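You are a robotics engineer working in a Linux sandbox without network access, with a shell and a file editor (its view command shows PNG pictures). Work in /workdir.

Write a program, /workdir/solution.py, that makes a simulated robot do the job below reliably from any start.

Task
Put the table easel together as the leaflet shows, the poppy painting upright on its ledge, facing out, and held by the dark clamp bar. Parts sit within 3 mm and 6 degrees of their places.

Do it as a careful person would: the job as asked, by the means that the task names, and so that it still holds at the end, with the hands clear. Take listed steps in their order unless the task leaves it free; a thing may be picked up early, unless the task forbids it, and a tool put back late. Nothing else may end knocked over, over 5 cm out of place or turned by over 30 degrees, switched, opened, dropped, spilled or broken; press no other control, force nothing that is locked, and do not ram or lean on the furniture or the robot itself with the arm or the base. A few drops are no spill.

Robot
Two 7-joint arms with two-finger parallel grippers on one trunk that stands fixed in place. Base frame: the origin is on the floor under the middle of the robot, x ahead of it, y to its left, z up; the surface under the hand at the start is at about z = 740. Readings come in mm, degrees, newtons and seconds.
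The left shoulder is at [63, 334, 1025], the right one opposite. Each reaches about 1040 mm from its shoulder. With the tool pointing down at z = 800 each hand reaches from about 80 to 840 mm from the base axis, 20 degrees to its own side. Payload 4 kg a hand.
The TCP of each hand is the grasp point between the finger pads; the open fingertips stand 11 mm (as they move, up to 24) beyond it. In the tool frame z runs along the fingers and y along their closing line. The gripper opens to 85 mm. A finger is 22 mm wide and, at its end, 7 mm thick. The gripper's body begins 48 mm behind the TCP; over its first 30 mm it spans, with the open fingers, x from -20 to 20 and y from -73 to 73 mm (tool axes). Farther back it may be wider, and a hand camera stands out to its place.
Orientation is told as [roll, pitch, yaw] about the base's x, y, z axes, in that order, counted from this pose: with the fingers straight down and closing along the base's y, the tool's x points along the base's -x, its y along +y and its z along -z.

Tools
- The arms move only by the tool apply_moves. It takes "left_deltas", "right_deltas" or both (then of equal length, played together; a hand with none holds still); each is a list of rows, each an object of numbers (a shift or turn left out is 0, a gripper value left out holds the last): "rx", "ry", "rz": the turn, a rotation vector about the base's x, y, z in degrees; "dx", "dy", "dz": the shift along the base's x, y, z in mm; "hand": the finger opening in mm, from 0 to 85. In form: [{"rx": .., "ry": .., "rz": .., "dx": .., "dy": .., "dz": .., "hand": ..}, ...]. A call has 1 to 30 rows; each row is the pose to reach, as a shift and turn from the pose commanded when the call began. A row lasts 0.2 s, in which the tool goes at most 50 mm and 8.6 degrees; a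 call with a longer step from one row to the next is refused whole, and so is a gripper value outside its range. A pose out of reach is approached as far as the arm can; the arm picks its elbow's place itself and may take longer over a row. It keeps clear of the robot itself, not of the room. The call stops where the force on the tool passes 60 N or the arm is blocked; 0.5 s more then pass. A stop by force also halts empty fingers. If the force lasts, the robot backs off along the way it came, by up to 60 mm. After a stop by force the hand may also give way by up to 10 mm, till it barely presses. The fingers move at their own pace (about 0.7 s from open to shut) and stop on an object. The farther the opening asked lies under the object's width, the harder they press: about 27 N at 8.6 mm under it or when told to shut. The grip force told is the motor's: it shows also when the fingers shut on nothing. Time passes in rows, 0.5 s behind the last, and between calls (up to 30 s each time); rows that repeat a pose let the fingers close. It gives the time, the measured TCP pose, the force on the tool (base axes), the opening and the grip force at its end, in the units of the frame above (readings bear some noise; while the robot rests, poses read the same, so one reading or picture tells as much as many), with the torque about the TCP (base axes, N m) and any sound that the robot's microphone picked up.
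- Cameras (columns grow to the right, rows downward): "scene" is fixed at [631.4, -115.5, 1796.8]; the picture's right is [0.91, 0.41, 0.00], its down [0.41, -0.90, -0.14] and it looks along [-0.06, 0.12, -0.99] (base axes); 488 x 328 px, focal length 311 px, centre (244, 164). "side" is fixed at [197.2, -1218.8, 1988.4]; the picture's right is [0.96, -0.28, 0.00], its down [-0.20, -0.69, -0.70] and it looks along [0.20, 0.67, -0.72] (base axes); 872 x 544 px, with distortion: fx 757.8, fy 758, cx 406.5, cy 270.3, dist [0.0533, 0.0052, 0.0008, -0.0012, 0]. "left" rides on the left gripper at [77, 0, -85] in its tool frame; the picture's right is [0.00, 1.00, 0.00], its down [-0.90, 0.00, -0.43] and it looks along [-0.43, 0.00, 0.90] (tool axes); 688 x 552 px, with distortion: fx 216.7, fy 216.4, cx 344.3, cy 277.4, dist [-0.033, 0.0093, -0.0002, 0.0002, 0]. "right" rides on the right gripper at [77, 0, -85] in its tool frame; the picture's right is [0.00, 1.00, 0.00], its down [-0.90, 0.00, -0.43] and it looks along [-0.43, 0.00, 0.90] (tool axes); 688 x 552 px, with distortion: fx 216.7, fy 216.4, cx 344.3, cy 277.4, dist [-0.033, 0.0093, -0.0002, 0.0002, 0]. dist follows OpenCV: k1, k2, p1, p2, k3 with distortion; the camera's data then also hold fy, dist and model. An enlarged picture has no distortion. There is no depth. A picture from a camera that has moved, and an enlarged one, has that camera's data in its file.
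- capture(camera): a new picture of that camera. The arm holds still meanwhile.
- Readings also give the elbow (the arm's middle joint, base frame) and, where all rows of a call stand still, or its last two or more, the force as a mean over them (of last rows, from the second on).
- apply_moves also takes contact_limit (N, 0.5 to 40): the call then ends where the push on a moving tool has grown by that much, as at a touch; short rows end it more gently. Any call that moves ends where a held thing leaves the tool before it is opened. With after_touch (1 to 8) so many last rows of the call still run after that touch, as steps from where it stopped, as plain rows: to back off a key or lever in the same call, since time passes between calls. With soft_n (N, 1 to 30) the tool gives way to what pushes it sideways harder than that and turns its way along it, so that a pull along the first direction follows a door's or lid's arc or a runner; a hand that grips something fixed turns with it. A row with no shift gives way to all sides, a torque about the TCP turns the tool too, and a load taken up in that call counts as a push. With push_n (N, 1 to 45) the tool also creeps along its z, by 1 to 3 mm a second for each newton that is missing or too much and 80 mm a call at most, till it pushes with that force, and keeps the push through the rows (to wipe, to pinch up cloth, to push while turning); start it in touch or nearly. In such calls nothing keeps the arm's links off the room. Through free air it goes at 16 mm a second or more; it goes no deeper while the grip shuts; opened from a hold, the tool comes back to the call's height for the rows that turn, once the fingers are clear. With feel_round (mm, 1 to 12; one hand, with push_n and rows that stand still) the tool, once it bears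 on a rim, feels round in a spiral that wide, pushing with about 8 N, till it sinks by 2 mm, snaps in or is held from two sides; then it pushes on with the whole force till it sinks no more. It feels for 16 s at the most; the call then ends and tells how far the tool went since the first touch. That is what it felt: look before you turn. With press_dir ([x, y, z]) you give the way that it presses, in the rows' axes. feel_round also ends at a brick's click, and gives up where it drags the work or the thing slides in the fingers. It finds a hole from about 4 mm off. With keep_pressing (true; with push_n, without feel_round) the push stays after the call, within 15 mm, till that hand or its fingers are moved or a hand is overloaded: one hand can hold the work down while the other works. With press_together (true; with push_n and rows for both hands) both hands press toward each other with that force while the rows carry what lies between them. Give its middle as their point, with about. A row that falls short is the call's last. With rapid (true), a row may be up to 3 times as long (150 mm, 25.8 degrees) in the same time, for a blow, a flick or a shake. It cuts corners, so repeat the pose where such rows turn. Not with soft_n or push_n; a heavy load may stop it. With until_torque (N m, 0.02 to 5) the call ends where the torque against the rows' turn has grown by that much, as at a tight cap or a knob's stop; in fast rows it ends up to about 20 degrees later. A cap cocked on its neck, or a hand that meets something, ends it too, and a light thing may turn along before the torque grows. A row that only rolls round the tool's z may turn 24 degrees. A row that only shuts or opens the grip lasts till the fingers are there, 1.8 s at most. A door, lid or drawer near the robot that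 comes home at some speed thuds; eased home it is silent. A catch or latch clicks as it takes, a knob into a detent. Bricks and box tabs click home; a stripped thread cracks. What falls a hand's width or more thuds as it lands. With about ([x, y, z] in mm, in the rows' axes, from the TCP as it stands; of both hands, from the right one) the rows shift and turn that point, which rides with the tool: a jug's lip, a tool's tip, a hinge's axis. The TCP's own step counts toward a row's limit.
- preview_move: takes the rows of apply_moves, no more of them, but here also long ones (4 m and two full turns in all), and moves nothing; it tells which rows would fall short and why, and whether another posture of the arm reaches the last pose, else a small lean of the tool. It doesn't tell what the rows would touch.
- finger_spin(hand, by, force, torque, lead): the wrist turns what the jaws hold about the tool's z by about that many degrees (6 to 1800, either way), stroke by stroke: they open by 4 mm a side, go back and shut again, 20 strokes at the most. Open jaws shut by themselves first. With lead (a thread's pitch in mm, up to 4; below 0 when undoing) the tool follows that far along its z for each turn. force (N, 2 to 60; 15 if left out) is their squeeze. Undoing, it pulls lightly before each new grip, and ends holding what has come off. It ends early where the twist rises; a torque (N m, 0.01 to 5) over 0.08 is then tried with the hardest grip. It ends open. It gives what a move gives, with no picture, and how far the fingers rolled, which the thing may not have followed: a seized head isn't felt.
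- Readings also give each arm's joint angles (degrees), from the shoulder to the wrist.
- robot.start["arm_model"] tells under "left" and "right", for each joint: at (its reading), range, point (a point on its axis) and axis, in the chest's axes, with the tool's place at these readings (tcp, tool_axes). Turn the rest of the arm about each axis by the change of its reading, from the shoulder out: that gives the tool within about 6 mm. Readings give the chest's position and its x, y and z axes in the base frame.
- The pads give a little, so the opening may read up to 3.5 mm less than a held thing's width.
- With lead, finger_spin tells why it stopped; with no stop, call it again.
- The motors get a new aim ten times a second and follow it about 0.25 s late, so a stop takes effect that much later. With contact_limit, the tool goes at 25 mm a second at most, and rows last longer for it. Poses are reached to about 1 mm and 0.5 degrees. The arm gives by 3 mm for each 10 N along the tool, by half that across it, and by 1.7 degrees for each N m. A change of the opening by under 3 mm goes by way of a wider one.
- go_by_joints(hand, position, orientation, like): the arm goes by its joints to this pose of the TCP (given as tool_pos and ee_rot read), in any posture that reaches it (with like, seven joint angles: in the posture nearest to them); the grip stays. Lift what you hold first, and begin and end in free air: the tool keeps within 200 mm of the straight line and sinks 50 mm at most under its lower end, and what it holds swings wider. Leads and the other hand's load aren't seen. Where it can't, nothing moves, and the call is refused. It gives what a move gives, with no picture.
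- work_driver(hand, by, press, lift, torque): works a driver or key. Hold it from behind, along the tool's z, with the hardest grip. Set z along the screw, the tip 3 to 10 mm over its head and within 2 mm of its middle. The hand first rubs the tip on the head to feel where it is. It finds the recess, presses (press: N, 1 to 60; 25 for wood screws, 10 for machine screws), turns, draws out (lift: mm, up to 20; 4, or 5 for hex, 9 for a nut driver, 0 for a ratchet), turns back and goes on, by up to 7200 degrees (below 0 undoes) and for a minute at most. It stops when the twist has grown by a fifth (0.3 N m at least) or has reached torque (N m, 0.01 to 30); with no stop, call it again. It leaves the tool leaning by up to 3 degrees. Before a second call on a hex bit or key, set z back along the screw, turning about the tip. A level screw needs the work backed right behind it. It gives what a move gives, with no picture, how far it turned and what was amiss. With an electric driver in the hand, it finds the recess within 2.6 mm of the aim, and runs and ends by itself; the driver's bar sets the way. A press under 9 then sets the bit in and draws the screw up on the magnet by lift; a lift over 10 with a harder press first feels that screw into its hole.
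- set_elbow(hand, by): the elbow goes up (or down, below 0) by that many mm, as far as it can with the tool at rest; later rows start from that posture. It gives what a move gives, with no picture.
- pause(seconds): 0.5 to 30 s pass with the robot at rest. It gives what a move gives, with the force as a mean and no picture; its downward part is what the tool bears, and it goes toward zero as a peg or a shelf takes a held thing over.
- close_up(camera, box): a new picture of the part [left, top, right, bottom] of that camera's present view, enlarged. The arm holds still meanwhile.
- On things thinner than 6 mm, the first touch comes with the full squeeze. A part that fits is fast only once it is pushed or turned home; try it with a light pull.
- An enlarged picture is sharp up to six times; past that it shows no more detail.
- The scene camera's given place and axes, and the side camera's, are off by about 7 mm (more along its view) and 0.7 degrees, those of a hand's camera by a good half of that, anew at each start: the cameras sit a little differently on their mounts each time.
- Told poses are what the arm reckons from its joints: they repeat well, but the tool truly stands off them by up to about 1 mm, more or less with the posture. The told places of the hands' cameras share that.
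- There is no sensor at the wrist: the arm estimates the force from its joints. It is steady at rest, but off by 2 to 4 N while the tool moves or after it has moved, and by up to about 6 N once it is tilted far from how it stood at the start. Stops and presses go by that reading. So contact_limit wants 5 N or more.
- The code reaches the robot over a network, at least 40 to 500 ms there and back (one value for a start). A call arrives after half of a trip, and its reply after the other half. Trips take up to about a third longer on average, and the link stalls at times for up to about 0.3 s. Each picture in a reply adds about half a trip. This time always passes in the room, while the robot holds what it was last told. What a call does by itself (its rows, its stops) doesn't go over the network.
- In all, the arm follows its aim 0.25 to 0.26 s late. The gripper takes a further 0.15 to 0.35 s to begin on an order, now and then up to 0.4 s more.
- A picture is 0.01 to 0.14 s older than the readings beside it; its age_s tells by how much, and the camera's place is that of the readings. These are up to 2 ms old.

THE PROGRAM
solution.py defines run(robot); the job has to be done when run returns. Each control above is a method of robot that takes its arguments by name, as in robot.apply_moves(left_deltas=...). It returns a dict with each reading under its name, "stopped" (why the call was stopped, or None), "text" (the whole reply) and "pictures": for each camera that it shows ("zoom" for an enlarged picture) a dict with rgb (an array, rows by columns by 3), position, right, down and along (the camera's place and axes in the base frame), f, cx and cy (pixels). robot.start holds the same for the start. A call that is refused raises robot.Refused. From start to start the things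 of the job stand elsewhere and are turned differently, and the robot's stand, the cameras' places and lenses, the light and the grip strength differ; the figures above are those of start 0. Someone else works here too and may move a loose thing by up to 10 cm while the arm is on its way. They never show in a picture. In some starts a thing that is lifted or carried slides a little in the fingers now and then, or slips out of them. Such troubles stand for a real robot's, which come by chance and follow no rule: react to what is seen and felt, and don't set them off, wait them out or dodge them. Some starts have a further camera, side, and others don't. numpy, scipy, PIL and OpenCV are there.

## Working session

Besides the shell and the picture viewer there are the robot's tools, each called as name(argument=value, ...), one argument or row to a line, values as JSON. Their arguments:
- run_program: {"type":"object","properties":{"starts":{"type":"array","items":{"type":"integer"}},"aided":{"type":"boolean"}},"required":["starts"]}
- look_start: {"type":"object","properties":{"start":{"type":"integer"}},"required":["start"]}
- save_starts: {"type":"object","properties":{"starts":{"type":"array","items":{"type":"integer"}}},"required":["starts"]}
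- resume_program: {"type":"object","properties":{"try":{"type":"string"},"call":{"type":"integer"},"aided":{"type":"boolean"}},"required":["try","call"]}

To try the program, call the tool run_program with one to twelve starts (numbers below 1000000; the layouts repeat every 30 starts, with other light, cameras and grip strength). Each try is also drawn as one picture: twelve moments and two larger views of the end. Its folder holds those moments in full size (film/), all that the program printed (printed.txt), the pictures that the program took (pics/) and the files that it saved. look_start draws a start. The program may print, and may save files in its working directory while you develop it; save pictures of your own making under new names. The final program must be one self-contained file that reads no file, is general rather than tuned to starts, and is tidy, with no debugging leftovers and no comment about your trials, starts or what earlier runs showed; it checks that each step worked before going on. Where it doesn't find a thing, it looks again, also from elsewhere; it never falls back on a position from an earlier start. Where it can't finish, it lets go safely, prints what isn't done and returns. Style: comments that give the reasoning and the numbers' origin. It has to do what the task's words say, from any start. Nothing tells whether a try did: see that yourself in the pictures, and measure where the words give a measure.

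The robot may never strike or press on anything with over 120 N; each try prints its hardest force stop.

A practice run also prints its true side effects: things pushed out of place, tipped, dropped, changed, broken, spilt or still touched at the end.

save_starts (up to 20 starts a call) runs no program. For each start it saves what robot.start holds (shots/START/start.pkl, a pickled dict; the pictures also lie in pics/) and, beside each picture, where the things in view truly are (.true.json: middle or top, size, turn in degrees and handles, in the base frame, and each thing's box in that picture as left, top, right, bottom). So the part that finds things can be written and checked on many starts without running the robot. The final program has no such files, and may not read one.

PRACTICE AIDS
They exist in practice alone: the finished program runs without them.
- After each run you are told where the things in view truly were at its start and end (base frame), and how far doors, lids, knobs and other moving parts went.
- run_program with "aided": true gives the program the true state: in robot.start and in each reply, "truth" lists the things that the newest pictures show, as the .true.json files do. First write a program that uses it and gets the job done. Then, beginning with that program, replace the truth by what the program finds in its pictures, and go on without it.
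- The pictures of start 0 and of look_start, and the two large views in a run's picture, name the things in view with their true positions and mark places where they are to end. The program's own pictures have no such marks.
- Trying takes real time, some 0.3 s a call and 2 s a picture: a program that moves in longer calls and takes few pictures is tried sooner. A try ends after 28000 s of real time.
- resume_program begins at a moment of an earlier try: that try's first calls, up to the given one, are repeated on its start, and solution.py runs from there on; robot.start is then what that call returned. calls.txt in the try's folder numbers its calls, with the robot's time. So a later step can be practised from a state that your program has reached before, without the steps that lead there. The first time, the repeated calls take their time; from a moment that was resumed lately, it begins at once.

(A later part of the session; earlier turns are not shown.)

```bash
cd /workdir && cat src/a_geom.py src/b_shapes.py src/c_vision.py
```

```text
import collections
import contextlib
import functools
import itertools

import cv2
import numpy as np
from scipy.spatial import ConvexHull
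from scipy.spatial.transform import Rotation
from scipy.stats import qmc

# ---------------------------------------------------------------------------
# Poses: 4x4 matrices in mm; angles in degrees
# ---------------------------------------------------------------------------


def unit(v):
    v = np.asarray(v, float)
    return v / np.maximum(np.linalg.norm(v, axis=-1, keepdims=True), 1e-12)


def pose(axes=np.eye(3), at=(0, 0, 0)):
    T = np.eye(4)
    T[:3, :3], T[:3, 3] = axes, at
    return T


def shift(x=0.0, y=0.0, z=0.0):
    return pose(at=(x, y, z))


def turn(x=0.0, y=0.0, z=0.0):
    """The turn by a rotation vector."""
    return pose(Rotation.from_rotvec([x, y, z], degrees=True).as_matrix())


def inv(T):
    return pose(T[:3, :3].T, -T[:3, :3].T @ T[:3, 3])


def apply(T, points):
    return np.asarray(points, float) @ T[:3, :3].T + T[:3, 3]


def rotvec(R):
    return Rotation.from_matrix(R).as_rotvec(degrees=True)


def gap(A, B):
    """Shift and rotation vector (base axes) that lead from pose A to pose B."""
    return np.r_[B[:3, 3] - A[:3, 3], rotvec(B[:3, :3] @ A[:3, :3].T)]


def apart(A, B):
    """Distance and angle between two poses."""
    g = gap(A, B)
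    return np.linalg.norm(g[:3]), np.linalg.norm(g[3:])


def moved(A, g):
    """The inverse of gap()."""
    return pose(turn(*g[3:])[:3, :3] @ A[:3, :3], A[:3, 3] + g[:3])


def between(A, B, mm, degrees):
    """Poses from A (left out) to B, in equal steps no longer than given."""
    dist, angle = apart(A, B)
    n = int(max(1, np.ceil(dist / mm), np.ceil(angle / degrees)))
    g = gap(A, B)
    return [moved(A, g * i / n) for i in range(1, n + 1)]


def through(poses, mm, degrees):
    return [T for A, B in zip(poses, poses[1:]) for T in between(A, B, mm, degrees)]


def onto(a, b):
    """The rotation vector that turns direction a onto direction b."""
    axis = np.cross(a, b)
    return unit(axis) * np.degrees(np.arctan2(np.linalg.norm(axis), a @ b))


X, Y, Z = np.eye(3)
DOWN = pose(np.diag([-1.0, 1.0, -1.0]))  # the tool at roll = pitch = yaw = 0


# ---------------------------------------------------------------------------
# Shapes: unions of convex solids, for fitting pictures and for keeping clear
# ---------------------------------------------------------------------------

# The hand camera on its mount as told (tool frame; its x right, y down, z ahead).
MOUNT = shift(77, 0, -84.6) @ turn(y=-25.46) @ turn(z=90)


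def box(x0, x1, y0, y1, z0, z1):
    return np.array(list(itertools.product((x0, x1), (y0, y1), (z0, z1))), float)


def prism(outline, y0, y1):
    """An (x, z) outline drawn out along y."""
    return np.array([(x, y, z) for x, z in outline for y in (y0, y1)], float)


def circle(radius, x=0.0, z=0.0, sides=16):
    return [(x + radius * np.cos(a), z + radius * np.sin(a)) for a in np.arange(sides) * 2 * np.pi / sides]


class Shape:
    """Solids (each given by its corners), and the rims of holes: (corners, outward normal of the face)."""

    def __init__(self, solids, rims=(), spacing=2.5, rounding=0.0):
        self.solids, self.rims, self.planes = solids, rims, []
        self.corners = np.vstack(solids)
        self.middle = (self.corners.min(0) + self.corners.max(0)) / 2
        self.radius = np.linalg.norm(self.corners - self.middle, axis=1).max()
        edges = []  # two ends, the normals of the two faces, the solid's number, the edge's radius
        for k, (corners, radius) in enumerate(zip(solids, np.broadcast_to(rounding, len(solids)))):
            planes = np.unique(ConvexHull(corners).equations.round(5) + 0.0, axis=0)
            self.planes.append(planes)
            on = np.abs(corners @ planes[:, :3].T + planes[:, 3]) < 0.02
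            for i, j in zip(*np.nonzero(np.triu(on.T.astype(int) @ on == 2, 1))):
                edges.append((*corners[on[:, i] & on[:, j]], planes[i, :3], planes[j, :3], k, radius))
        for corners, normal in rims:
            for a, b in zip(corners, np.roll(corners, 1, 0)):
                edges.append((a, b, normal, unit(corners.mean(0) - (a + b) / 2), -1, 0.0))
        rows = []
        for number, (a, b, n1, n2, k, radius) in enumerate(edges):
            count = max(1, round(np.linalg.norm(b - a) / (spacing if k >= 0 else 1.5)))
            t = (np.arange(count)[:, None] + 0.5) / count
            rows.append(np.c_[a + t * (b - a), np.tile(np.r_[unit(b - a), n1, n2, k, radius, number], (count, 1))])
        rows = np.vstack(rows)
        self.cloud = rows[:, :3]
        # Where two solids meet there is no edge to be seen.
        for k, planes in enumerate(self.planes):
            inside = (rows[:, :3] @ planes[:, :3].T + planes[:, 3]).max(1) < 0.05
            rows = rows[~inside | (rows[:, 12] == k) | (rows[:, 12] < 0)]
        self.points, self.tangents, self.normal1, self.normal2 = (rows[:, i:i + 3] for i in (0, 3, 6, 9))
        self.is_rim, self.rounding, self.edge = rows[:, 12] < 0, rows[:, 13], rows[:, 14].astype(int)

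    def distance(self, points):
        """How far points lie outside (a lower bound; below 0 inside)."""
        return np.min([(planes[:, :3] @ points.T + planes[:, 3:]).max(0) for planes in self.planes], 0)

    def hides(self, points, eye, grown=0.0):
        """Which points it hides from the eye."""
        hidden = np.zeros(len(points), bool)
        for planes in self.planes:
            at_eye = (planes[:, :3] @ eye + planes[:, 3] - grown)[:, None]
            if at_eye.max() < 0:  # the camera's own housing
                continue
            at_point = planes[:, :3] @ points.T + planes[:, 3:] - grown
            slope = at_eye - at_point
            cut = -at_point / np.where(np.abs(slope) < 1e-9, 1e-9, slope)
            enter = np.where(slope <= -1e-9, cut, 0).max(0).clip(0, None)
            leave = np.where(slope > -1e-9, cut, 1).min(0).clip(None, 1)
            hidden |= enter < leave
        return hidden


def clearance(a, A, b, B, far=30.0):
    """The room between shape a at pose A and shape b at pose B; no more than far."""
    room = far
    for one, other, T in ((a, b, inv(B) @ A), (b, a, inv(A) @ B)):
        low, high = other.corners.min(0) - far, other.corners.max(0) + far
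        corners = apply(T, one.corners)
        if (corners.max(0) < low).any() or (corners.min(0) > high).any():
            return far
        points = apply(T, one.cloud)
        points = points[((points > low) & (points < high)).all(1)]
        if len(points):
            room = min(room, other.distance(points).min())
    return room


def mortises(half_x, half_y, *faces):
    """The rims of the two rectangular holes for the posts, on faces given as (z, +1 or -1)."""
    return [(np.array([(i * half_x, y + j * half_y, z) for i, j in ((-1, -1), (1, -1), (1, 1), (-1, 1))]),
             np.array([0.0, 0.0, way])) for y in (-POST_Y, POST_Y) for z, way in faces]


# The kit, as measured in calibrated close-ups. Each part's axes are those of the finished easel:
# x to its back, y to the robot's left, z up. The bars have their origin under the middle between
# their two holes, a post in its foot, a peg where head and shaft meet.
POST_Y = 60.0
HOLE_Z = 62.0  # a post's peg hole, above its foot
BASE = Shape([box(-20, 20, -90, 90, 0, 38), box(-75, 75, 90, 112, 0, 26), box(-75, 75, -112, -90, 0, 26)],
             mortises(10.3, 7.3, (38, 1)), rounding=[0.5, 2, 2])
POST = Shape([prism([(-10, 0), (10, 0), (10, 225), (6, 240), (-6, 240), (-10, 225)], -7, 7),
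              prism([(-6, 240), (6, 240), (6, 251), (2.5, 258), (-2.5, 258), (-6, 251)], -4, 4)],
             [(prism(circle(3.3, z=HOLE_Z), 7 * way, 0)[::2], np.array([0.0, way, 0.0])) for way in (-1, 1)],
             rounding=0.8)
PEG = Shape([np.vstack([prism(circle(7), 0, 16.5), prism(circle(5.5), 18, 0)[::2]]),
             np.vstack([prism(circle(3), -16.7, 0), prism(circle(1.8), -18, 0)[::2]])], spacing=1.2)
LEDGE = Shape([box(-47, 16, -105, 105, 0, 14), box(-28, 16, -80, 80, 14, 28),
               prism([(-47, 14), (-42, 14), (-42, 21), (-44, 25), (-47, 25)], -105, 105)],
              mortises(10.6, 7.6, (28, 1), (0, -1)), rounding=0.5)
CLAMP = Shape([box(-28, 16, -85, 85, 0, 22), box(-28, -24, -30, 30, -7, 0)],
              mortises(10.7, 7.7, (22, 1), (0, -1)), rounding=0.5)
RAIL = Shape([box(-12, 12, -80, 80, 0, 14)], mortises(6.5, 4.5, (14, 1), (0, -1)), rounding=0.5)
PAINTING = Shape([box(-5, 5, -90, 90, 0, 120)])
# The drawing board, from the middle of its top: the plate, four battens, the painting's stand, the pegs' cradles.
BOARD = Shape([box(-150, 150, -400, 400, -8, 0)]
              + [box(-125, end, y - 5, y + 5, 0, 8) for y, end in ((320, 100), (190, 100), (-190, -15), (-310, -15))]
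              + [box(x, x + 7, -300, -180, 0, 14) for x in (32.5, 50.5)]
              + [box(x, x + 3, y, y + 16, 0, 3) for x in (-114, -99) for y in (-68, 52)], spacing=5)
# Only to keep clear of, also from the board's top: the table, and the room behind the board in which
# the leaflet leans back (265 mm high, at 54 degrees).
TABLE = Shape([box(-400, 700, -800, 800, -60, -8)], spacing=200)
LEAFLET = Shape([prism([(160, -8), (352, 257), (480, -8)], -360, 360)], spacing=15)


def fingertip(opening):
    """How far the fingertips stand beyond the TCP: they swing on 57 mm links, from 11 mm when open."""
    return np.sqrt(57.15 ** 2 - (opening / 2 - 4.9) ** 2) - 33


@functools.lru_cache(None)
def hand_shape(opening):
    """The gripper with its camera and wrist, in the tool frame."""
    y, tip = opening / 2, fingertip(opening)
    knuckle = (57 + 0.13 * opening, -61 - 0.2 * opening)

    def link(outline, width):  # a (y, z) outline drawn out along x
        return prism(outline, -width / 2, width / 2)[:, [1, 0, 2]]

    finger = [box(-11, 11, y, y + 7, tip - 38, tip), box(-8, 8, y + 7, y + 12, tip - 40, tip - 7),
              link([(y + 2, tip - 38), (y + 14, tip - 38), (y + 32, tip - 48), knuckle,
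                    (knuckle[0] - 3, knuckle[1] - 8), (30, -86)], 28),
              link([(y + 2, tip - 52), (y + 14, tip - 58), (20, -84), (6, -78)], 39)]
    # The wrist widens in this model, to leave more room where it swings wider.
    wrist = np.array([(x, y, z) for radius, z in ((41, -95), (62, -340)) for x, y in circle(radius, sides=8)])
    camera = apply(MOUNT, box(-20, 20, -15, 15, -25, 4))
    return Shape(finger + [solid * (1, -1, 1) for solid in finger]
                 + [link([(-16, -48), (16, -48), (38, -76), (38, -95), (-38, -95), (-38, -76)], 32), wrist, camera,
                    box(30, 75, -46, 46, -165, -126), box(30, 75, -8, 8, -126, -98), box(-56, -30, -16, 16, -124, -84)], spacing=5)


# ---------------------------------------------------------------------------
# Seeing: shapes are fitted to the edges in the hand cameras' pictures
# ---------------------------------------------------------------------------

MOUNT_DOUBT = [4] * 3 + [0.8] * 3  # how far a camera sits off its told place
POSTURE_DOUBT = [0.3] * 3 + [0.07] * 3  # how far the arm's reckoning changes from posture to posture

# What is known of a thing beforehand: its pose, with six deviations (own axes) about a pivot.
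# A rider goes along with the first thing of a fit, and its deviations are its play on that.
Guess = collections.namedtuple("Guess", "shape pose doubt pivot rider", defaults=[False])
# What the pictures say: its pose, the share of its outline that they bear out, and the samples in view.
Sighting = collections.namedtuple("Sighting", "pose support samples")
SEEN = 0.68  # a true fit has this share of its outline borne out, a chance one less
SURE = 0.93  # with this share there is no need to look for a better one
SCATTER = (qmc.Halton(6, scramble=False).random(1000) - 0.5) * 3.5  # evenly spread, with a deviation of 1


def best_of(sightings):
    return max(filter(None, sightings), key=lambda sighting: sighting.support, default=None)


class View:
    """One picture by a hand's camera; blockers are the hands' (shape, pose) when it was taken."""

    def __init__(self, picture, hand, blockers):
        self.f, self.centre = picture["f"], np.array([picture["cx"], picture["cy"]]) - 0.5
        rgb = np.asarray(picture["rgb"])
        if "dist" in picture:
            ideal = np.array([[self.f, 0, self.centre[0]], [0, self.f, self.centre[1]], [0, 0, 1]])
            lens = ideal.copy()
            lens[1, 1] = picture["fy"]
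            rgb = cv2.undistort(rgb, lens, np.asarray(picture["dist"], float), None, ideal)
        self.rgb = cv2.GaussianBlur(rgb.astype(np.float32), (0, 0), 0.7)
        self.size = np.array(rgb.shape[1::-1])
        # The camera's axes are told more finely than the tool's angles.
        axes = Rotation.from_matrix(np.c_[picture["right"], picture["down"], picture["along"]]).as_matrix()
        self.tool = pose(axes @ MOUNT[:3, :3].T, hand.at[:3, 3])
        self.hand, self.blockers, self.jitter = hand, blockers, np.zeros(6)
        self.place()

    def place(self):
        self.camera = moved(self.tool @ self.hand.mount, self.jitter)

    def project(self, points):
        """Pixel positions and depths."""
        local = apply(inv(self.camera), points)
        return local[..., :2] / np.maximum(local[..., 2:], 1) * self.f + self.centre, local[..., 2]

    def contains(self, pixels, depth):
        return (depth > 30) & ((pixels > 4) & (pixels < self.size - 5)).all(-1)

    def colours(self, pixels):
        return cv2.remap(self.rgb, pixels.astype(np.float32), None, cv2.INTER_LINEAR, borderMode=cv2.BORDER_REPLICATE)


def visible_edges(view, shape, T, others):
    """The edge samples that should show: their numbers, their places on the shape, and which are outlines."""
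    eye = apply(inv(T), view.camera[:3, 3])
    sight = unit(eye - shape.points)
    facing1, facing2 = (sight * shape.normal1).sum(1), (sight * shape.normal2).sum(1)
    bend = (shape.normal1 * shape.normal2).sum(1)
    outline = facing1 * facing2 <= 0
    crease = (np.minimum(facing1, facing2) > 0.12) & (bend < 0.6)
    which = np.nonzero(np.where(shape.is_rim, facing1 > 0.25, outline | crease)
                       & (np.abs((sight * shape.tangents).sum(1)) < 0.985)
                       & view.contains(*view.project(apply(T, shape.points))))[0]
    which = which[~shape.hides(shape.points[which], eye, -0.15)]
    for things, grown in ((others, -0.15), (view.blockers, 1.0)):
        for other, O in things:
            rel = inv(O) @ T
            which = which[~other.hides(apply(rel, shape.points[which]), apply(rel, eye), grown)]
    # A rounded edge shows inside the sharp one: at the tangent if an outline, else mid-way round.
    middle = (shape.normal1 + shape.normal2)[which]
    across = unit(np.cross(sight[which], shape.tangents[which]))
    across *= np.sign((across * middle).sum(1, keepdims=True))
    out = np.where(outline[which, None], across, unit(middle))
    points = shape.points[which] + shape.rounding[which, None] * (out - middle / (1 + bend[which, None]))
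    return which, points, (outline | shape.is_rim)[which]


class Trace:
    """A shape's edges in one view, with the colour steps found across each, within reach mm."""

    def __init__(self, view, shape, T, others, reach):
        self.view = view
        which, self.points, self.outline = visible_edges(view, shape, T, others)
        if not len(which):
            return
        pixels, depth = view.project(apply(T, self.points))
        along = unit(view.project(apply(T, self.points + shape.tangents[which]))[0] - pixels)
        self.normal = along[:, ::-1] * (1, -1)
        self.scale = view.f / depth  # pixels a mm
        span = int(np.clip(reach * np.median(self.scale), 3, 90)) + 2
        steps = np.arange(-span, span + 1)
        line = pixels[:, None] + steps[:, None] * self.normal[:, None]
        profile = sum(view.colours(line + k * along[:, None]) for k in (-1.5, 0, 1.5)) / 3
        slope = np.linalg.norm(profile[:, 2:] - profile[:, :-2], axis=2) / 2
        before, here, after = slope[:, :-2], slope[:, 1:-1], slope[:, 2:]
        # Steps count by contrast, so that edges in the shade weigh as much as lit ones.
        contrast = here / (profile[:, 2:-2].mean(2) + 60)
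        peaks = np.where((here >= before) & (here > after), contrast, 0)
        best = np.argsort(-peaks, axis=1)[:, :5]
        fine = steps[2:-2] + 0.5 * (before - after) / np.minimum(before - 2 * here + after, -1e-6)
        self.found = np.take_along_axis(fine, best, 1) + (pixels * self.normal).sum(1, keepdims=True)
        self.strength = np.clip((np.take_along_axis(peaks, best, 1) - 0.02) / 0.06, 0, 1)
        # The samples of one edge share their errors: a long edge counts by the root of its length.
        edge = shape.edge[which]
        self.weight = np.where(self.outline, 1.0, 0.25) / np.sqrt(np.bincount(edge)[edge])

    def match(self, T, width):
        """Each sample's best step: how far off it is (pixels) and how well it agrees (0 to 1)."""
        pixels, _ = self.view.project(apply(T, self.points))
        miss = self.found - (pixels * self.normal).sum(1, keepdims=True)
        agree = self.strength / (1 + (miss / np.hypot(width * self.scale, 1.0)[:, None]) ** 2) ** 2
        best = agree.argmax(1)[:, None]
        return np.take_along_axis(miss, best, 1)[:, 0], np.take_along_axis(agree, best, 1)[:, 0]

    def equations(self, T, pivot, width):
        """Weighted slopes and misses, for small moves of the thing, of this view and of the camera on its mount."""
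        camera, tool_axes = self.view.camera, self.view.tool[:3, :3]
        miss, agree = self.match(T, width)
        points = apply(T, self.points)
        local = apply(inv(camera), points)
        slope = np.c_[self.normal, -(self.normal * local[:, :2]).sum(1) / local[:, 2]]
        slope = slope * self.scale[:, None] @ camera[:3, :3].T  # pixels a mm, base axes
        spin, sway = (np.radians(np.cross(arm, slope)) for arm in (points - apply(T, pivot), camera[:3, 3] - points))
        weight = np.sqrt(self.weight * agree) / np.hypot(0.7, 0.3 * width * self.scale)
        return np.c_[slope, spin, -slope, sway, -slope @ tool_axes, sway @ tool_axes] * weight[:, None], miss * weight


def belief(miss, doubt, axes=np.eye(3), slopes=np.eye(6)):
    """Weighted slopes and misses that draw a pose to where it is believed to be."""
    weights = np.kron(np.eye(2), axes.T) / np.asarray(doubt, float)[:, None]
    return weights @ slopes, weights @ miss


def beliefs(guesses, poses):
    """For each guess: which poses it bears on, and its equations."""
    for i, (guess, T) in enumerate(zip(guesses, poses)):
        believed, drag = guess.pose @ shift(*guess.pivot), np.eye(6) * guess.rider
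        if guess.rider:
            believed = poses[0] @ inv(guesses[0].pose) @ believed
            drag[:3, 3:] = np.radians(np.cross(np.eye(3), believed[:3, 3] - apply(poses[0], guesses[0].pivot))).T
        miss = gap(T @ shift(*guess.pivot), believed)
        yield [i, 0], belief(miss, guess.doubt, believed[:3, :3], np.c_[np.eye(6), -drag])


def least_squares(terms, count):
    """Small moves for so many poses, from terms that each give some poses' numbers and their equations."""
    H, b = np.zeros((6 * count, 6 * count)), np.zeros(6 * count)
    for numbers, (slopes, misses) in terms:
        index = (6 * np.array(numbers)[:, None] + np.arange(6)).ravel()
        slopes = slopes[:, :len(index)]
        np.add.at(H, np.ix_(index, index), slopes.T @ slopes)
        np.add.at(b, index, slopes.T @ misses)
    return np.linalg.solve(H, b).reshape(-1, 6)


def fit(views, guesses, others, reach, calibrated=()):
    """Fits the guessed things, up to reach mm off, to the views; others only hide them.

    Robust least squares over the things' poses, a small shift of each view and the camera
    mounts of the hands that are to be calibrated. Gives a Sighting for each guess.
    """
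    poses = [guess.pose for guess in guesses]
    number = {each: len(guesses) + k for k, each in enumerate([*views, *calibrated])}
    for width in [w for w in (16, 8, 4, 2) if w <= reach] + [1.0, 0.5]:
        placed = [(guess.shape, T) for guess, T in zip(guesses, poses)]
        traces = [(i, Trace(view, *placed[i], others + placed[:i] + placed[i + 1:], 1.5 * width + 0.5))
                  for i in range(len(guesses)) for view in views]
        traces = [(i, trace) for i, trace in traces if len(trace.points)]
        for _ in range(4):
            terms = list(beliefs(guesses, poses))
            terms += [([number[view]], belief(-view.jitter, POSTURE_DOUBT)) for view in views]
            terms += [([number[hand]], belief(gap(hand.mount, MOUNT), MOUNT_DOUBT)) for hand in calibrated]
            terms += [([i] + [number[each] for each in (trace.view, trace.view.hand) if each in number],
                       trace.equations(poses[i], guesses[i].pivot, width)) for i, trace in traces]
            step = least_squares(terms, len(guesses) + len(number))
            poses = [moved(T @ shift(*guess.pivot), g) @ inv(shift(*guess.pivot))
                     for guess, T, g in zip(guesses, poses, step)]
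            for hand in calibrated:
                hand.mount = moved(hand.mount, step[number[hand]])
            for view in views:
                view.jitter = view.jitter + step[number[view]]
                view.place()
    sightings = []
    for i, T in enumerate(poses):
        borne_out, total, samples = 0.0, 1e-9, 0
        for trace in (trace for k, trace in traces if k == i):
            weight = trace.weight * trace.outline
            borne_out += weight @ (trace.match(T, 1.0)[1] > 0.2)
            total, samples = total + weight.sum(), samples + trace.outline.sum()
        sightings.append(Sighting(T, borne_out / total, samples))
    DEV.fitted(views, guesses, others, sightings, None)  #DEV
    for view in views:
        view.jitter = np.zeros(6)
        view.place()
    return sightings


def edge_maps(view, blur, known):
    """For eight directions of an edge's normal: how strong a colour step lies within blur pixels.

    Steps that the known things account for are left out.
    """
    explained = np.zeros(view.rgb.shape[:2], np.uint8)
    for shape, T in known:
        which, points, _ = visible_edges(view, shape, T, [thing for thing in known if thing[1] is not T])
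        ends = [view.project(apply(T, points + way * shape.tangents[which]))[0] for way in (-2, 2)]
        cv2.polylines(explained, np.stack(ends, 1).round().astype(np.int32), False, 1, 3)
    dx, dy = (cv2.Sobel(view.rgb, cv2.CV_32F, *order, scale=1 / 8) for order in ((1, 0), (0, 1)))
    light = view.rgb.mean(2) + 60
    maps = []
    for angle in np.arange(8) * np.pi / 8:
        across = np.linalg.norm(dx * np.cos(angle) + dy * np.sin(angle), axis=2)
        along = np.linalg.norm(dy * np.cos(angle) - dx * np.sin(angle), axis=2)
        strength = np.clip(((across - 1.5 * along) / light - 0.02) / 0.08, 0, 1).astype(np.float32)
        strength[explained > 0] = 0
        spread = cv2.dilate(strength, cv2.getStructuringElement(cv2.MORPH_ELLIPSE, (2 * int(blur / 2) + 1,) * 2))
        maps.append(cv2.GaussianBlur(spread, (0, 0), blur / 2))
    return np.array(maps)


def edge_score(view, maps, points, tangents):
    """How well rows of edge samples fall on the maps' steps; out of view they count as chance would."""
    pixels, depth = view.project(points)
    ahead = view.project(points + tangents)[0] - pixels
    way = np.round(np.arctan2(ahead[..., 0], -ahead[..., 1]) * 8 / np.pi).astype(int) % 8
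    cell = np.clip(pixels.round().astype(int), 0, view.size - 1)
    return np.where(view.contains(pixels, depth), maps[way, cell[..., 1], cell[..., 0]], 0.15).mean(-1)


def likeliest(views, shape, expected, candidates, known, count=3):
    """Coarse search among poses in which a shape shows much the same edges as in the expected one."""
    candidates, scores = np.array(candidates), np.zeros(len(candidates))
    axes, places = candidates[:, :3, :3].transpose(0, 2, 1), candidates[:, None, :3, 3]
    for view in views:
        which, _, outline = visible_edges(view, shape, expected, known)
        which = which[outline][::max(1, outline.sum() // 80)]
        if len(which) > 10:
            depth = np.median(view.project(apply(expected, shape.points[which]))[1])
            maps = edge_maps(view, max(1.5, 1.5 * view.f / depth), known)
            scores += edge_score(view, maps, shape.points[which] @ axes + places, shape.tangents[which] @ axes)
    corners, found = shape.corners @ axes + places, []
    for _ in range(count):
        best = scores.argmax()
        found.append(candidates[best])
        scores[np.linalg.norm(corners - corners[best], axis=2).max(1) < 4] = -1
    return found


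def locate(views, guess, others, candidates=()):
    """The best sighting of one thing. A fit may lock onto neighbouring edges, so a poor one is begun anew.

    That is with a wider reach, and from the likeliest of many poses: within the guess's doubt, and those given.
    """
    first = fit(views, [guess], others, 4)[0]
    if first.support > SURE or first.samples < 20:
        return first
    about = guess.pose @ shift(*guess.pivot)
    spread = [about @ moved(np.eye(4), g) @ inv(shift(*guess.pivot)) for g in SCATTER * guess.doubt]
    starts = likeliest(views, guess.shape, guess.pose, spread + list(candidates), others)
    second = best_of(fit(views, [guess], others, 16) + [fit(views, [guess._replace(pose=T)], others, 2)[0] for T in starts])
    return second if second.support > first.support + 0.03 else first  # these may stray: they must do clearly better


def wooden(rgb):
    """Wood, even dark or overexposed, is a quarter redder than blue; the table and the board are not."""
    return rgb[..., 0] > 1.22 * rgb[..., 2] + 4


def likely_poses(views, shape, stance, area, known, count):
    """Coarse search for a shape that rests on one side (stance) in a level area (its corners), at any yaw.

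    Compares the edges of its upper faces with the first view's on a grid; the best places then
    slide along that view's rays, and all the views choose their height.
    """
    upward = np.maximum(shape.normal1 @ stance[2, :3], shape.normal2 @ stance[2, :3])
    sideways = np.minimum(shape.normal1 @ stance[2, :3], shape.normal2 @ stance[2, :3])
    # The painting is so thin that its whole outline shows, and its slate edge hardly stands out from the board.
    which = np.nonzero((upward > 0.1) & (sideways < 0.1) | (shape is PAINTING) & (shape.points[:, 0] < -4.9))[0]
    which = which[::max(1, len(which) // 60)]
    corners = apply(stance, shape.corners)
    low, high = corners.min(0), corners.max(0)
    top = np.r_[(low + high)[:2] / 2, high[2]]
    points, tangents = apply(stance, shape.points[which]) - top, shape.tangents[which] @ stance[:3, :3].T
    pitch = np.clip(shape.radius / 20, 2.5, 10)
    maps = [edge_maps(view, max(1.5, 0.8 * pitch * view.f / view.project(area.mean(0))[1]), known) for view in views]

    def score(v, spots, yaw):
        return edge_score(views[v], maps[v], spots[:, None] + apply(turn(z=yaw), points), apply(turn(z=yaw), tangents))

    xs, ys = (np.arange(area[:, k].min(), area[:, k].max(), pitch) for k in (0, 1))
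    spots = np.array([(x, y, area[0, 2] + high[2] - low[2]) for x in xs for y in ys])
    spots = spots[views[0].contains(*views[0].project(spots))]
    if shape is not PAINTING:
        columns, rows = views[0].project(spots)[0].round().astype(int).T
        spots = spots[wooden(views[0].rgb[rows, columns])]
    if not len(spots):
        return []
    yaws = np.arange(0, 360, 5 if shape.radius > 50 else 15)
    scores = np.array([score(0, spots, yaw) for yaw in yaws])
    found = []
    while len(found) < 6 * count and scores.max() > 0.15:
        y, s = np.unravel_index(scores.argmax(), scores.shape)
        scores[np.ix_(np.abs((yaws - yaws[y] + 180) % 360 - 180) <= 2 * yaws[1],
                      np.linalg.norm(spots - spots[s], axis=1) < 2.5 * pitch)] = 0
        ray = views[0].camera[:3, 3] - spots[s]
        rises = np.arange(-12, 41, 3.0)
        slid = spots[s] + rises[:, None] * ray / ray[2]
        joint = np.mean([score(v, slid, yaws[y]) for v in range(len(views))], 0) - np.abs(rises) / 1000
        found.append((joint.max(), shift(*slid[joint.argmax()]) @ turn(z=yaws[y]) @ shift(*-top) @ stance))
    return [T for _, T in sorted(found, key=lambda entry: -entry[0])[:count]]
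```

```bash
cd /workdir && cat src/d_kin.py src/e_hand.py src/f_bench.py
```

```text
# ---------------------------------------------------------------------------
# The arm's kinematics, to choose postures that stay clear of the joint limits
# ---------------------------------------------------------------------------


def wound_up(q):
    """Which rows of joint angles have the shoulder or the wrist turned over, as they get by degrees in long use."""
    return (np.abs(q[:, 0]) > 90) | (np.abs(q[:, 2]) > 110) | (np.abs(q[:, 4]) > 90) | (q[:, 5] < 0)


class Chain:
    def __init__(self, model, chest):
        self.zero = np.array(model["at"], float)
        self.low, self.high = np.array(model["range"], float).T
        self.points = apply(chest, model["point"])
        self.axes = unit(model["axis"]) @ chest[:3, :3].T
        axes = Rotation.from_matrix(np.array(model["tool_axes"]).T).as_matrix()
        self.tool = chest @ pose(axes, model["tcp"])
        self.cross = np.array([np.cross(np.eye(3), a) for a in self.axes])

    def forward(self, q):
        """For rows of joint angles: tool poses, joint points and joint axes."""
        angle = np.radians(q - self.zero)[:, :, None, None]
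        turns = np.eye(3) + np.sin(angle) * self.cross + (1 - np.cos(angle)) * (self.cross @ self.cross)
        R, t = np.tile(np.eye(3), (len(q), 1, 1)), np.zeros((len(q), 3))
        points, axes = [], []
        for i in range(7):
            points.append(R @ self.points[i] + t)
            axes.append(R @ self.axes[i])
            R = R @ turns[:, i]
            t = points[-1] - R @ self.points[i]
        T = np.tile(np.eye(4), (len(q), 1, 1))
        T[:, :3, :3], T[:, :3, 3] = R, t
        return T @ self.tool, np.stack(points, 1), np.stack(axes, 1)

    def solve(self, goal, q, rounds):
        """Damped least squares from each row of q; gives the angles and which rows got there."""
        for _ in range(rounds):
            T, points, axes = self.forward(q)
            # 300 mm (the wrist-to-tool length) weigh as much as one radian.
            miss = np.c_[(goal[:3, 3] - T[:, :3, 3]) / 300,
                         np.radians(rotvec(goal[:3, :3] @ T[:, :3, :3].transpose(0, 2, 1)))]
            Jt = np.concatenate([np.cross(axes, T[:, None, :3, 3] - points) / 300, axes], 2)
            step = (Jt @ np.linalg.solve(Jt.transpose(0, 2, 1) @ Jt + 1e-3 * np.eye(6), miss[..., None]))[..., 0]
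            step /= np.maximum(1, np.abs(step).max(1, keepdims=True) / 0.5)
            q = np.clip(q + np.degrees(step), self.low, self.high)
        return q, np.linalg.norm(miss, axis=1) < 0.01

    def strain(self, q):
        """Grows near joint limits and the straight wrist, and with a low or inward elbow."""
        room = np.minimum(q - self.low, self.high - q)
        elbow = self.forward(q)[1][:, 3]
        outward = elbow[:, 1] * np.sign(self.points[0, 1])
        return ((np.maximum(0, 1 - room / 30) ** 2).sum(1) * 10
                + np.maximum(0, 1 - q[:, 5] / 25) ** 2 * 6
                + np.maximum(0, 1 - (elbow[:, 2] - self.points[1, 2]) / 400) ** 2 * 5
                + np.maximum(0, 1 - outward / 330) ** 2 * 5)

    def raised(self, T, level):
        """The tool lifted to that height, and drawn in as it rises where the arm (735 mm to the wrist) would stretch."""
        rise = max(0, level - T[2, 3])
        wrist = apply(T, (0, 0, -310)) + (0, 0, rise) - self.points[1]
        beyond = np.linalg.norm(wrist[:2]) - np.sqrt(max(0, 690 ** 2 - wrist[2] ** 2))
        return shift(*-np.clip(beyond, 0, 0.7 * rise) * unit(wrist[:2]), rise) @ T

    def postures(self, path):
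        """Postures at path[0] from which the whole path can be followed, with their strain, best first."""
        seeds = np.array([[a, 35, b, 90, 0, 70, c]
                          for a, b in ((-40, -60), (0, -30), (20, 0), (40, 30), (80, 60))
                          for c in (-120, 0, 120)], float)
        first, ok = self.solve(path[0], seeds, 30)
        first = first[ok & ~wound_up(first)]
        worst = self.follow(first, path) if len(first) else np.zeros(0)
        order = [i for i in np.argsort(worst) if np.isfinite(worst[i])]
        return first[order], worst[order]

    def follow(self, q, path):
        """Tracks a path from each row of q, as the arm does. Gives the worst strains (inf where it falls short)."""
        worst, at_first = np.zeros(len(q)), self.strain(q)
        for T in through(path, 60, 15):
            q, ok = self.solve(T, q, 4)
            strain = self.strain(q)
            at_first = np.minimum(at_first, strain)  # getting out of a strained posture is no strain
            worst = np.where(ok, np.maximum(worst, strain * (strain > at_first + 1)), np.inf)
            if np.isinf(worst).all():
                break
        return np.maximum(worst, self.strain(q))


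# ---------------------------------------------------------------------------
# One arm: moves in absolute poses, its fingers and its camera
# ---------------------------------------------------------------------------


class Setback(Exception):
    """A step didn't work out; it may be tried again."""


class Impasse(Exception):
    """There is no use in trying on."""


class Hand:
    def __init__(self, robot, readings, name):
        self.robot, self.readings, self.name = robot, readings, name
        self.side = 1 if name == "left" else -1
        chest = pose(np.array(readings["chest axes"]).T, readings["chest position"])
        self.chain = Chain(readings["arm_model"][name], chest)
        self.lens = readings["pictures"][name]
        self.mount = MOUNT
        self.aim = self.at  # the commanded pose, from which a call's rows count
        self.trail = []  # the way by which it last travelled
        self.load = None  # the part in the fingers
        self.hold = None  # its pose in the tool frame
        self.width = None  # what the fingers shut to on it

    def reading(self, key):
        return np.array(self.readings[f"{self.name}_{key}"], float)

    @property
    def at(self):
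        axes = Rotation.from_euler("xyz", self.reading("ee_rot"), degrees=True).as_matrix()
        return pose(axes, self.reading("tool_pos")) @ DOWN

    @property
    def opening(self):
        return float(self.reading("opening"))

    @property
    def shape(self):
        return hand_shape(int(np.clip(round(self.opening), 0, 85)))

    @property
    def joints(self):
        return self.reading("joint angles")[None]

    @property
    def pads(self):
        """The tool's pose, moved to where the fingertips bear on a part."""
        return self.at @ shift(z=fingertip(self.opening) - 5)

    def has_lost_load(self):
        return self.load is not None and self.opening < self.width - 4  # the pads give by up to 3.5 mm

    def note(self, reply):
        self.readings.update(reply)
        if self.load:
            self.load.pose = self.at @ self.hold

    def movers(self):
        return [(self.shape, np.eye(4))] + ([(self.load.shape, self.hold)] if self.load else [])

    def rows(self, poses, opening=None):
        rows, before = [], np.zeros(3)
        for T in poses:
            row = gap(self.aim, T)
            # Past half a turn the rotation vector has to go on growing, not flip.
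            row[3:] = before = min(row[3:], row[3:] - 360 * unit(row[3:]), key=lambda r: np.linalg.norm(r - before))
            rows.append(dict(zip(("dx", "dy", "dz", "rx", "ry", "rz"), row.tolist())))
            if opening is not None:
                rows[-1]["hand"] = float(opening)
        return {f"{self.name}_deltas": rows}

    def reaches(self, path):
        """Asks the robot, which also knows where its trunk and its other arm are."""
        turns = [B for A, B in zip(path, path[1:]) if sum(apart(A, B)) > 0.1] + path[-1:]
        return "fall short" not in self.robot.preview_move(**self.rows(turns[:30]))["text"]

    def play(self, poses, opening=None, **options):
        """Runs through the poses, one a row if that isn't too long. Gives why it was stopped, or None."""
        poses = through([self.aim] + poses, 48, 8.3)
        for first in range(0, len(poses), 30):
            batch = poses[first:first + 30]
            reply = self.robot.apply_moves(**self.rows(batch, opening), **options)
            self.note(reply)
            self.aim = self.at if reply["stopped"] else batch[-1]
            if self.has_lost_load():
                raise Setback("it slipped out of the fingers")
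            if reply["stopped"]:
                return reply["stopped"]
        return None

    def move(self, path, opening=None, pace=1.0):
        """Through free air along the path, easing off and in so that the arm is at rest afterwards."""
        dense = [self.aim] + through([self.aim] + path, 4.6 * pace, 0.8 * pace)  # tenths of a row
        last, marks = len(dense) - 1, [0]
        while marks[-1] < last:
            marks.append(marks[-1] + max(1, min(10, marks[-1] + 3, (last - marks[-1] + 1) // 2)))
        stopped = self.play([dense[i] for i in marks[1:] + [last]], opening)
        dist, angle = apart(self.at, path[-1])
        if stopped or dist > 8 or angle > 3 or np.linalg.norm(self.reading("contact_force")) > 12 and dist > 1.5:
            self.play([self.at] * 2)  # so as not to bear on whatever is in the way
            self.aim = self.at
            raise Setback(f"the {self.name} arm fell short")
        if dist > 1.5 or angle > 1:  # poses are reached better than this: a sudden stop has put the aim off
            self.aim = self.at
            self.play(path[-1:] * 2)

    def feel(self, goal, newtons, step=5.0):
        """Goes slowly until the push has grown by so much. Gives why it was stopped, or None."""
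        return self.play(between(self.aim, goal, step, 1.0) + [goal], contact_limit=newtons)

    def feel_to(self, goal):
        """Gives whether it got there. The force reading alone may stop it, so it sets off up to three times."""
        for _ in range(3):
            if not self.feel(goal, 10):
                break
        return apart(self.at, goal)[0] < 2.5

    def press(self, direction, newtons):
        """Pushes with up to that force, then eases off. Against a stop the arm yields 0.6 mm a newton."""
        if not self.feel(shift(*(0.7 * newtons * direction)) @ self.aim, max(5, newtons), 2.0):
            self.play([shift(*(gap(self.aim, self.at)[:3] @ direction * direction)) @ self.aim])

    def grip(self, opening):
        self.play([self.aim] * 3, opening)

    def change_posture(self, goal, angles):
        orientation = Rotation.from_matrix((goal @ DOWN)[:3, :3]).as_euler("xyz", degrees=True)
        try:
            self.note(self.robot.go_by_joints(hand=self.name, position=goal[:3, 3].tolist(),
                                              orientation=orientation.tolist(), like=angles.tolist()))
        except self.robot.Refused:
            return False
        self.aim = self.at
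        return True

    def picture(self, points):
        """An enlarged picture that frames the points, six times at most: past that it shows no more."""
        local = apply(inv(self.at @ self.mount), points)
        flat = np.clip(local[:, :2] / np.maximum(local[:, 2:], 1), -1.7, 1.7)
        k1, k2 = self.lens.get("dist", (0, 0))[:2]
        r2 = (flat ** 2).sum(1, keepdims=True)
        size = np.array(self.lens["rgb"].shape[1::-1])
        pixels = flat * (1 + k1 * r2 + k2 * r2 ** 2) * self.lens["f"] + (self.lens["cx"], self.lens["cy"])
        low, high = np.clip(pixels.min(0), 0, size), np.clip(pixels.max(0), 0, size)
        half = size / 2 * np.clip(((high - low) / size).max(), 1 / 6, 0.9)
        middle = np.clip((low + high) / 2, half, size - half)
        frame = np.r_[middle - half, middle + half].round().astype(int).tolist()
        return self.robot.close_up(camera=self.name, box=frame)["pictures"]["zoom"]


def viewpoint(eye, azimuth, elevation, roll):
    """The tool pose that has the camera at eye and points down from that azimuth and elevation.

    With no roll the camera is on the hand's underside, or on the azimuth's side of an upright hand.
    """
    return shift(*eye) @ turn(z=azimuth - 180) @ turn(y=elevation - 90) @ DOWN @ turn(z=roll) @ shift(*-MOUNT[:3, 3])


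# ---------------------------------------------------------------------------
# The bench: what lies where, and how a hand gets about without touching it
# ---------------------------------------------------------------------------

EASY = 12.0  # the highest strain (see Chain.strain) that a planned posture may have


class Part:
    def __init__(self, name, shape):
        self.name, self.shape = name, shape
        self.pose = None  # None while it isn't known
        self.place = None  # its pose on the base, once it has been seen home in the easel
        self.origin = None  # the pose from which it was last picked up
        self.asides = 0  # how often it has been set down for another grasp: each time it goes farther

    @property
    def fitted(self):
        return self.place is not None


def swing(A, B, long_way=False):
    """Poses from A to B: the tool's axis tilts the short way while the tool spins about it."""
    tilt = onto(A[:3, 2], B[:3, 2])
    spin = rotvec((turn(*tilt) @ A)[:3, :3].T @ B[:3, :3])[2]
    spin -= 360 * np.sign(spin) * long_way
    n = int(1 + max(abs(spin), np.linalg.norm(tilt)) / 25)
    return [moved(A, np.r_[B[:3, 3] - A[:3, 3], tilt] * t) @ turn(z=spin * t) for t in np.arange(n + 1) / n]


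def room(movers, T, obstacles, far=30.0):
    """How far things that ride with a tool at T (each a shape and its pose in the tool frame) are from obstacles."""
    return min(clearance(shape, T @ hold, *thing, far) for shape, hold in movers for thing in obstacles)


def levelled(T, z):
    """Upright at that height, with the same yaw."""
    return shift(*T[:2, 3], z) @ turn(z=np.degrees(np.arctan2(-T[0, 1], T[1, 1])))


def facing_robot(T):
    """For a shape that is alike from both sides: with its x away from the robot."""
    return T @ turn(z=180 * (T[0, 0] < 0))


class Bench:
    def __init__(self, robot):
        self.robot = robot
        readings = dict(robot.start)
        self.hands = [Hand(robot, readings, "right"), Hand(robot, readings, "left")]
        self.board, self.base = Part("drawing board", BOARD), Part("base", BASE)
        self.posts = [Part("post", POST), Part("post", POST)]
        self.pegs = [Part("peg", PEG), Part("peg", PEG)]
        self.ledge, self.painting = Part("ledge", LEDGE), Part("painting", PAINTING)
        self.clamp, self.rail = Part("clamp bar", CLAMP), Part("top rail", RAIL)
        # Large parts come first: once they are known, their edges can't be taken for a smaller one's.
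        self.parts = [self.board, self.base, self.ledge, *self.posts, self.painting, self.clamp, self.rail, *self.pegs]
        self.board.pose = shift(500, 0, 740)  # until it is seen: on the table, mid-way in the arms' reach
        self.steps = leaflet_steps(self)
        self.focus = None  # where a part was last lost
        self.leaflet_back = 0.0  # how much of the leaflet's room is known to be free

    def lose(self, part):
        self.focus, part.pose = apply(part.pose, part.shape.middle), None
        self.settle()

    def settle(self):
        """The base stands level on the board, and what is fitted goes with it."""
        if self.base.pose is not None:
            self.base.pose = levelled(facing_robot(self.base.pose), self.board.pose[2, 3])
        for part in self.parts:
            if part.fitted:
                part.pose = None if self.base.pose is None else self.base.pose @ part.place

    def over_board(self, point):
        return (np.abs(apply(inv(self.board.pose), point)[:2]) < BOARD.corners[:, :2].max(0)).all()

    def floor(self, point):
        """The height of the board, or beside it of the table, under that point."""
        return self.board.pose[2, 3] - (0 if self.over_board(point) else 8)

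    def other(self, hand):
        return self.hands[hand is self.hands[0]]

    def things(self, without=()):
        """Shape and pose of all known parts, held ones too."""
        return [(part.shape, part.pose) for part in self.parts if part.pose is not None and part not in without]

    def obstacles(self, hand, without=()):
        other = self.other(hand)
        return self.things([hand.load, *without]) + [(other.shape, other.at), (TABLE, self.board.pose),
                                                     (LEAFLET, self.board.pose @ shift(x=self.leaflet_back))]

    def route(self, hand, movers, start, goal, obstacles, long_way):
        """The lowest way from start to goal that leaves 25 mm of room, or as much as its ends have."""
        lowest = min(start[2, 3], goal[2, 3])
        if self.focus is not None and any(part.pose is None for part in self.parts):
            lowest = max(lowest, self.board.pose[2, 3] + 300)  # over whatever got lost, wherever it is
        leaving, arriving = (min(25, room(movers, T, obstacles) - 2) for T in (start, goal))
        if arriving < -2:
            return None
        for level in np.arange(lowest, max(lowest, self.board.pose[2, 3] + 460) + 1, 35):
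            across = swing(hand.chain.raised(start, level), hand.chain.raised(goal, level), long_way)
            legs = ((across, 25), ([start, across[0]], min(8, leaving)), ([across[-1], goal], min(8, arriving)))
            if all(room(movers, T, obstacles) >= wanted for leg, wanted in legs for T in through(leg, 20, 6)):
                return [start] + across + [goal]
        return None

    def go_by_rows(self, hand, paths, opening, limit):
        """Goes to the beginning of the easiest path with a strain under the limit. Gives its number, or None."""
        joints, options = hand.joints, []
        for (k, path), long_way in itertools.product(enumerate(paths), (False, True)):
            way = swing(hand.at, path[0], long_way)
            strain = hand.chain.follow(joints, way + path)[0]
            if strain < limit:
                options.append((strain + 0.4 * len(way) + 0.3 * k, k, long_way))
        for _, k, long_way in sorted(options)[:8]:
            way = self.route(hand, hand.movers(), hand.at, paths[k][0], self.obstacles(hand), long_way)
            if way and hand.chain.follow(joints, way + paths[k])[0] < 1.5 * limit and hand.reaches(way + paths[k]):
                hand.trail = []
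                hand.move(way[1:], opening, 0.6 if hand.load else 1.0)
                hand.trail = way
                return k
        return None

    def travel(self, hand, paths, opening=None):
        """Goes to the beginning of one of the paths (best first) that the arm can follow. Gives its number, or None.

        If none suits the arm's present posture, it takes up another where it parks, far from everything.
        """
        k = self.go_by_rows(hand, paths, opening, EASY)
        if k is not None:
            return k
        options = []
        for k, path in enumerate(paths[:12]):
            start = min(self.parking(hand), key=lambda T: apart(T, path[0])[1])
            options += [(strain + 0.3 * k, start, posture)
                        for posture, strain in zip(*hand.chain.postures(swing(start, path[0]) + path))
                        if strain < 1.5 * EASY]
        for _, start, posture in sorted(options, key=lambda option: option[0])[:3]:
            log('posture change', hand.name, _, posture)  #DEV
            self.park(hand)
            if hand.change_posture(start, posture):
                k = self.go_by_rows(hand, paths, opening, 2 * EASY)
                if k is not None:
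                    return k
        return self.go_by_rows(hand, paths, opening, 2 * EASY) if hand.load else None

    def parking(self, hand):
        """Upright poses in front of the hand's own shoulder, well above the finished easel."""
        spot = hand.chain.points[1] * (1, 1, 0) + (380, 70 * hand.side, self.board.pose[2, 3] + 340)
        return [shift(*spot) @ turn(z=-yaw * hand.side) @ DOWN for yaw in (135, 90, 180, 45, 225, 0, 270, 315)]

    def park(self, hand):
        spots = self.parking(hand)
        while apart(hand.at, spots[0])[0] > 20 and self.go_by_rows(hand, [[T] for T in spots], None, np.inf) is None:
            back, hand.trail = hand.trail[::-1], []
            if not back or min(room(hand.movers(), T, self.obstacles(hand)) for T in through(back, 20, 6)) < 3:
                raise Setback(f"the {hand.name} arm finds no way back")
            hand.move(back, pace=0.6)
        if hand.opening < 80 and not hand.load:
            hand.grip(85)
        if wound_up(hand.joints)[0]:
            for posture in hand.chain.postures(spots[:1])[0][:3]:
                if hand.change_posture(spots[0], posture):
                    break

    def face(self, hand, target, directions, distance, rolls=(180, 90, -90, 0), spread=10):
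        """Brings the camera to that distance from the target, in one of the directions (azimuth, elevation).

        It then sees spread degrees around the target at least.
        """
        obstacles, other = self.obstacles(hand), self.other(hand)
        # The lens is wide: the hand may stand more upright than the line of sight, most so when side-on.
        steeper = {180: 20 - spread, 90: 48 - spread, -90: 48 - spread, 0: 10}
        goals = []
        for (azimuth, elevation), roll in itertools.product(directions, rolls):
            eye = apply(shift(*target) @ turn(z=azimuth) @ turn(y=-elevation), (distance, 0, 0))
            T = viewpoint(eye, azimuth, min(90, elevation + steeper[roll]), roll)
            if room(hand.movers(), T, obstacles) > 25 and clearance(hand.shape, T, other.shape, other.at, 70) > 60:
                goals.append([T])
        return self.travel(hand, goals) is not None

    def view(self, hand, points, margin=0.0):
        """An enlarged picture of the points and of margin mm around them."""
        points = (np.reshape(points, (-1, 1, 3)) + margin * np.vstack([np.eye(3), -np.eye(3)])).reshape(-1, 3)
        return View(hand.picture(points), hand, [(each.shape, each.at) for each in self.hands])
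```

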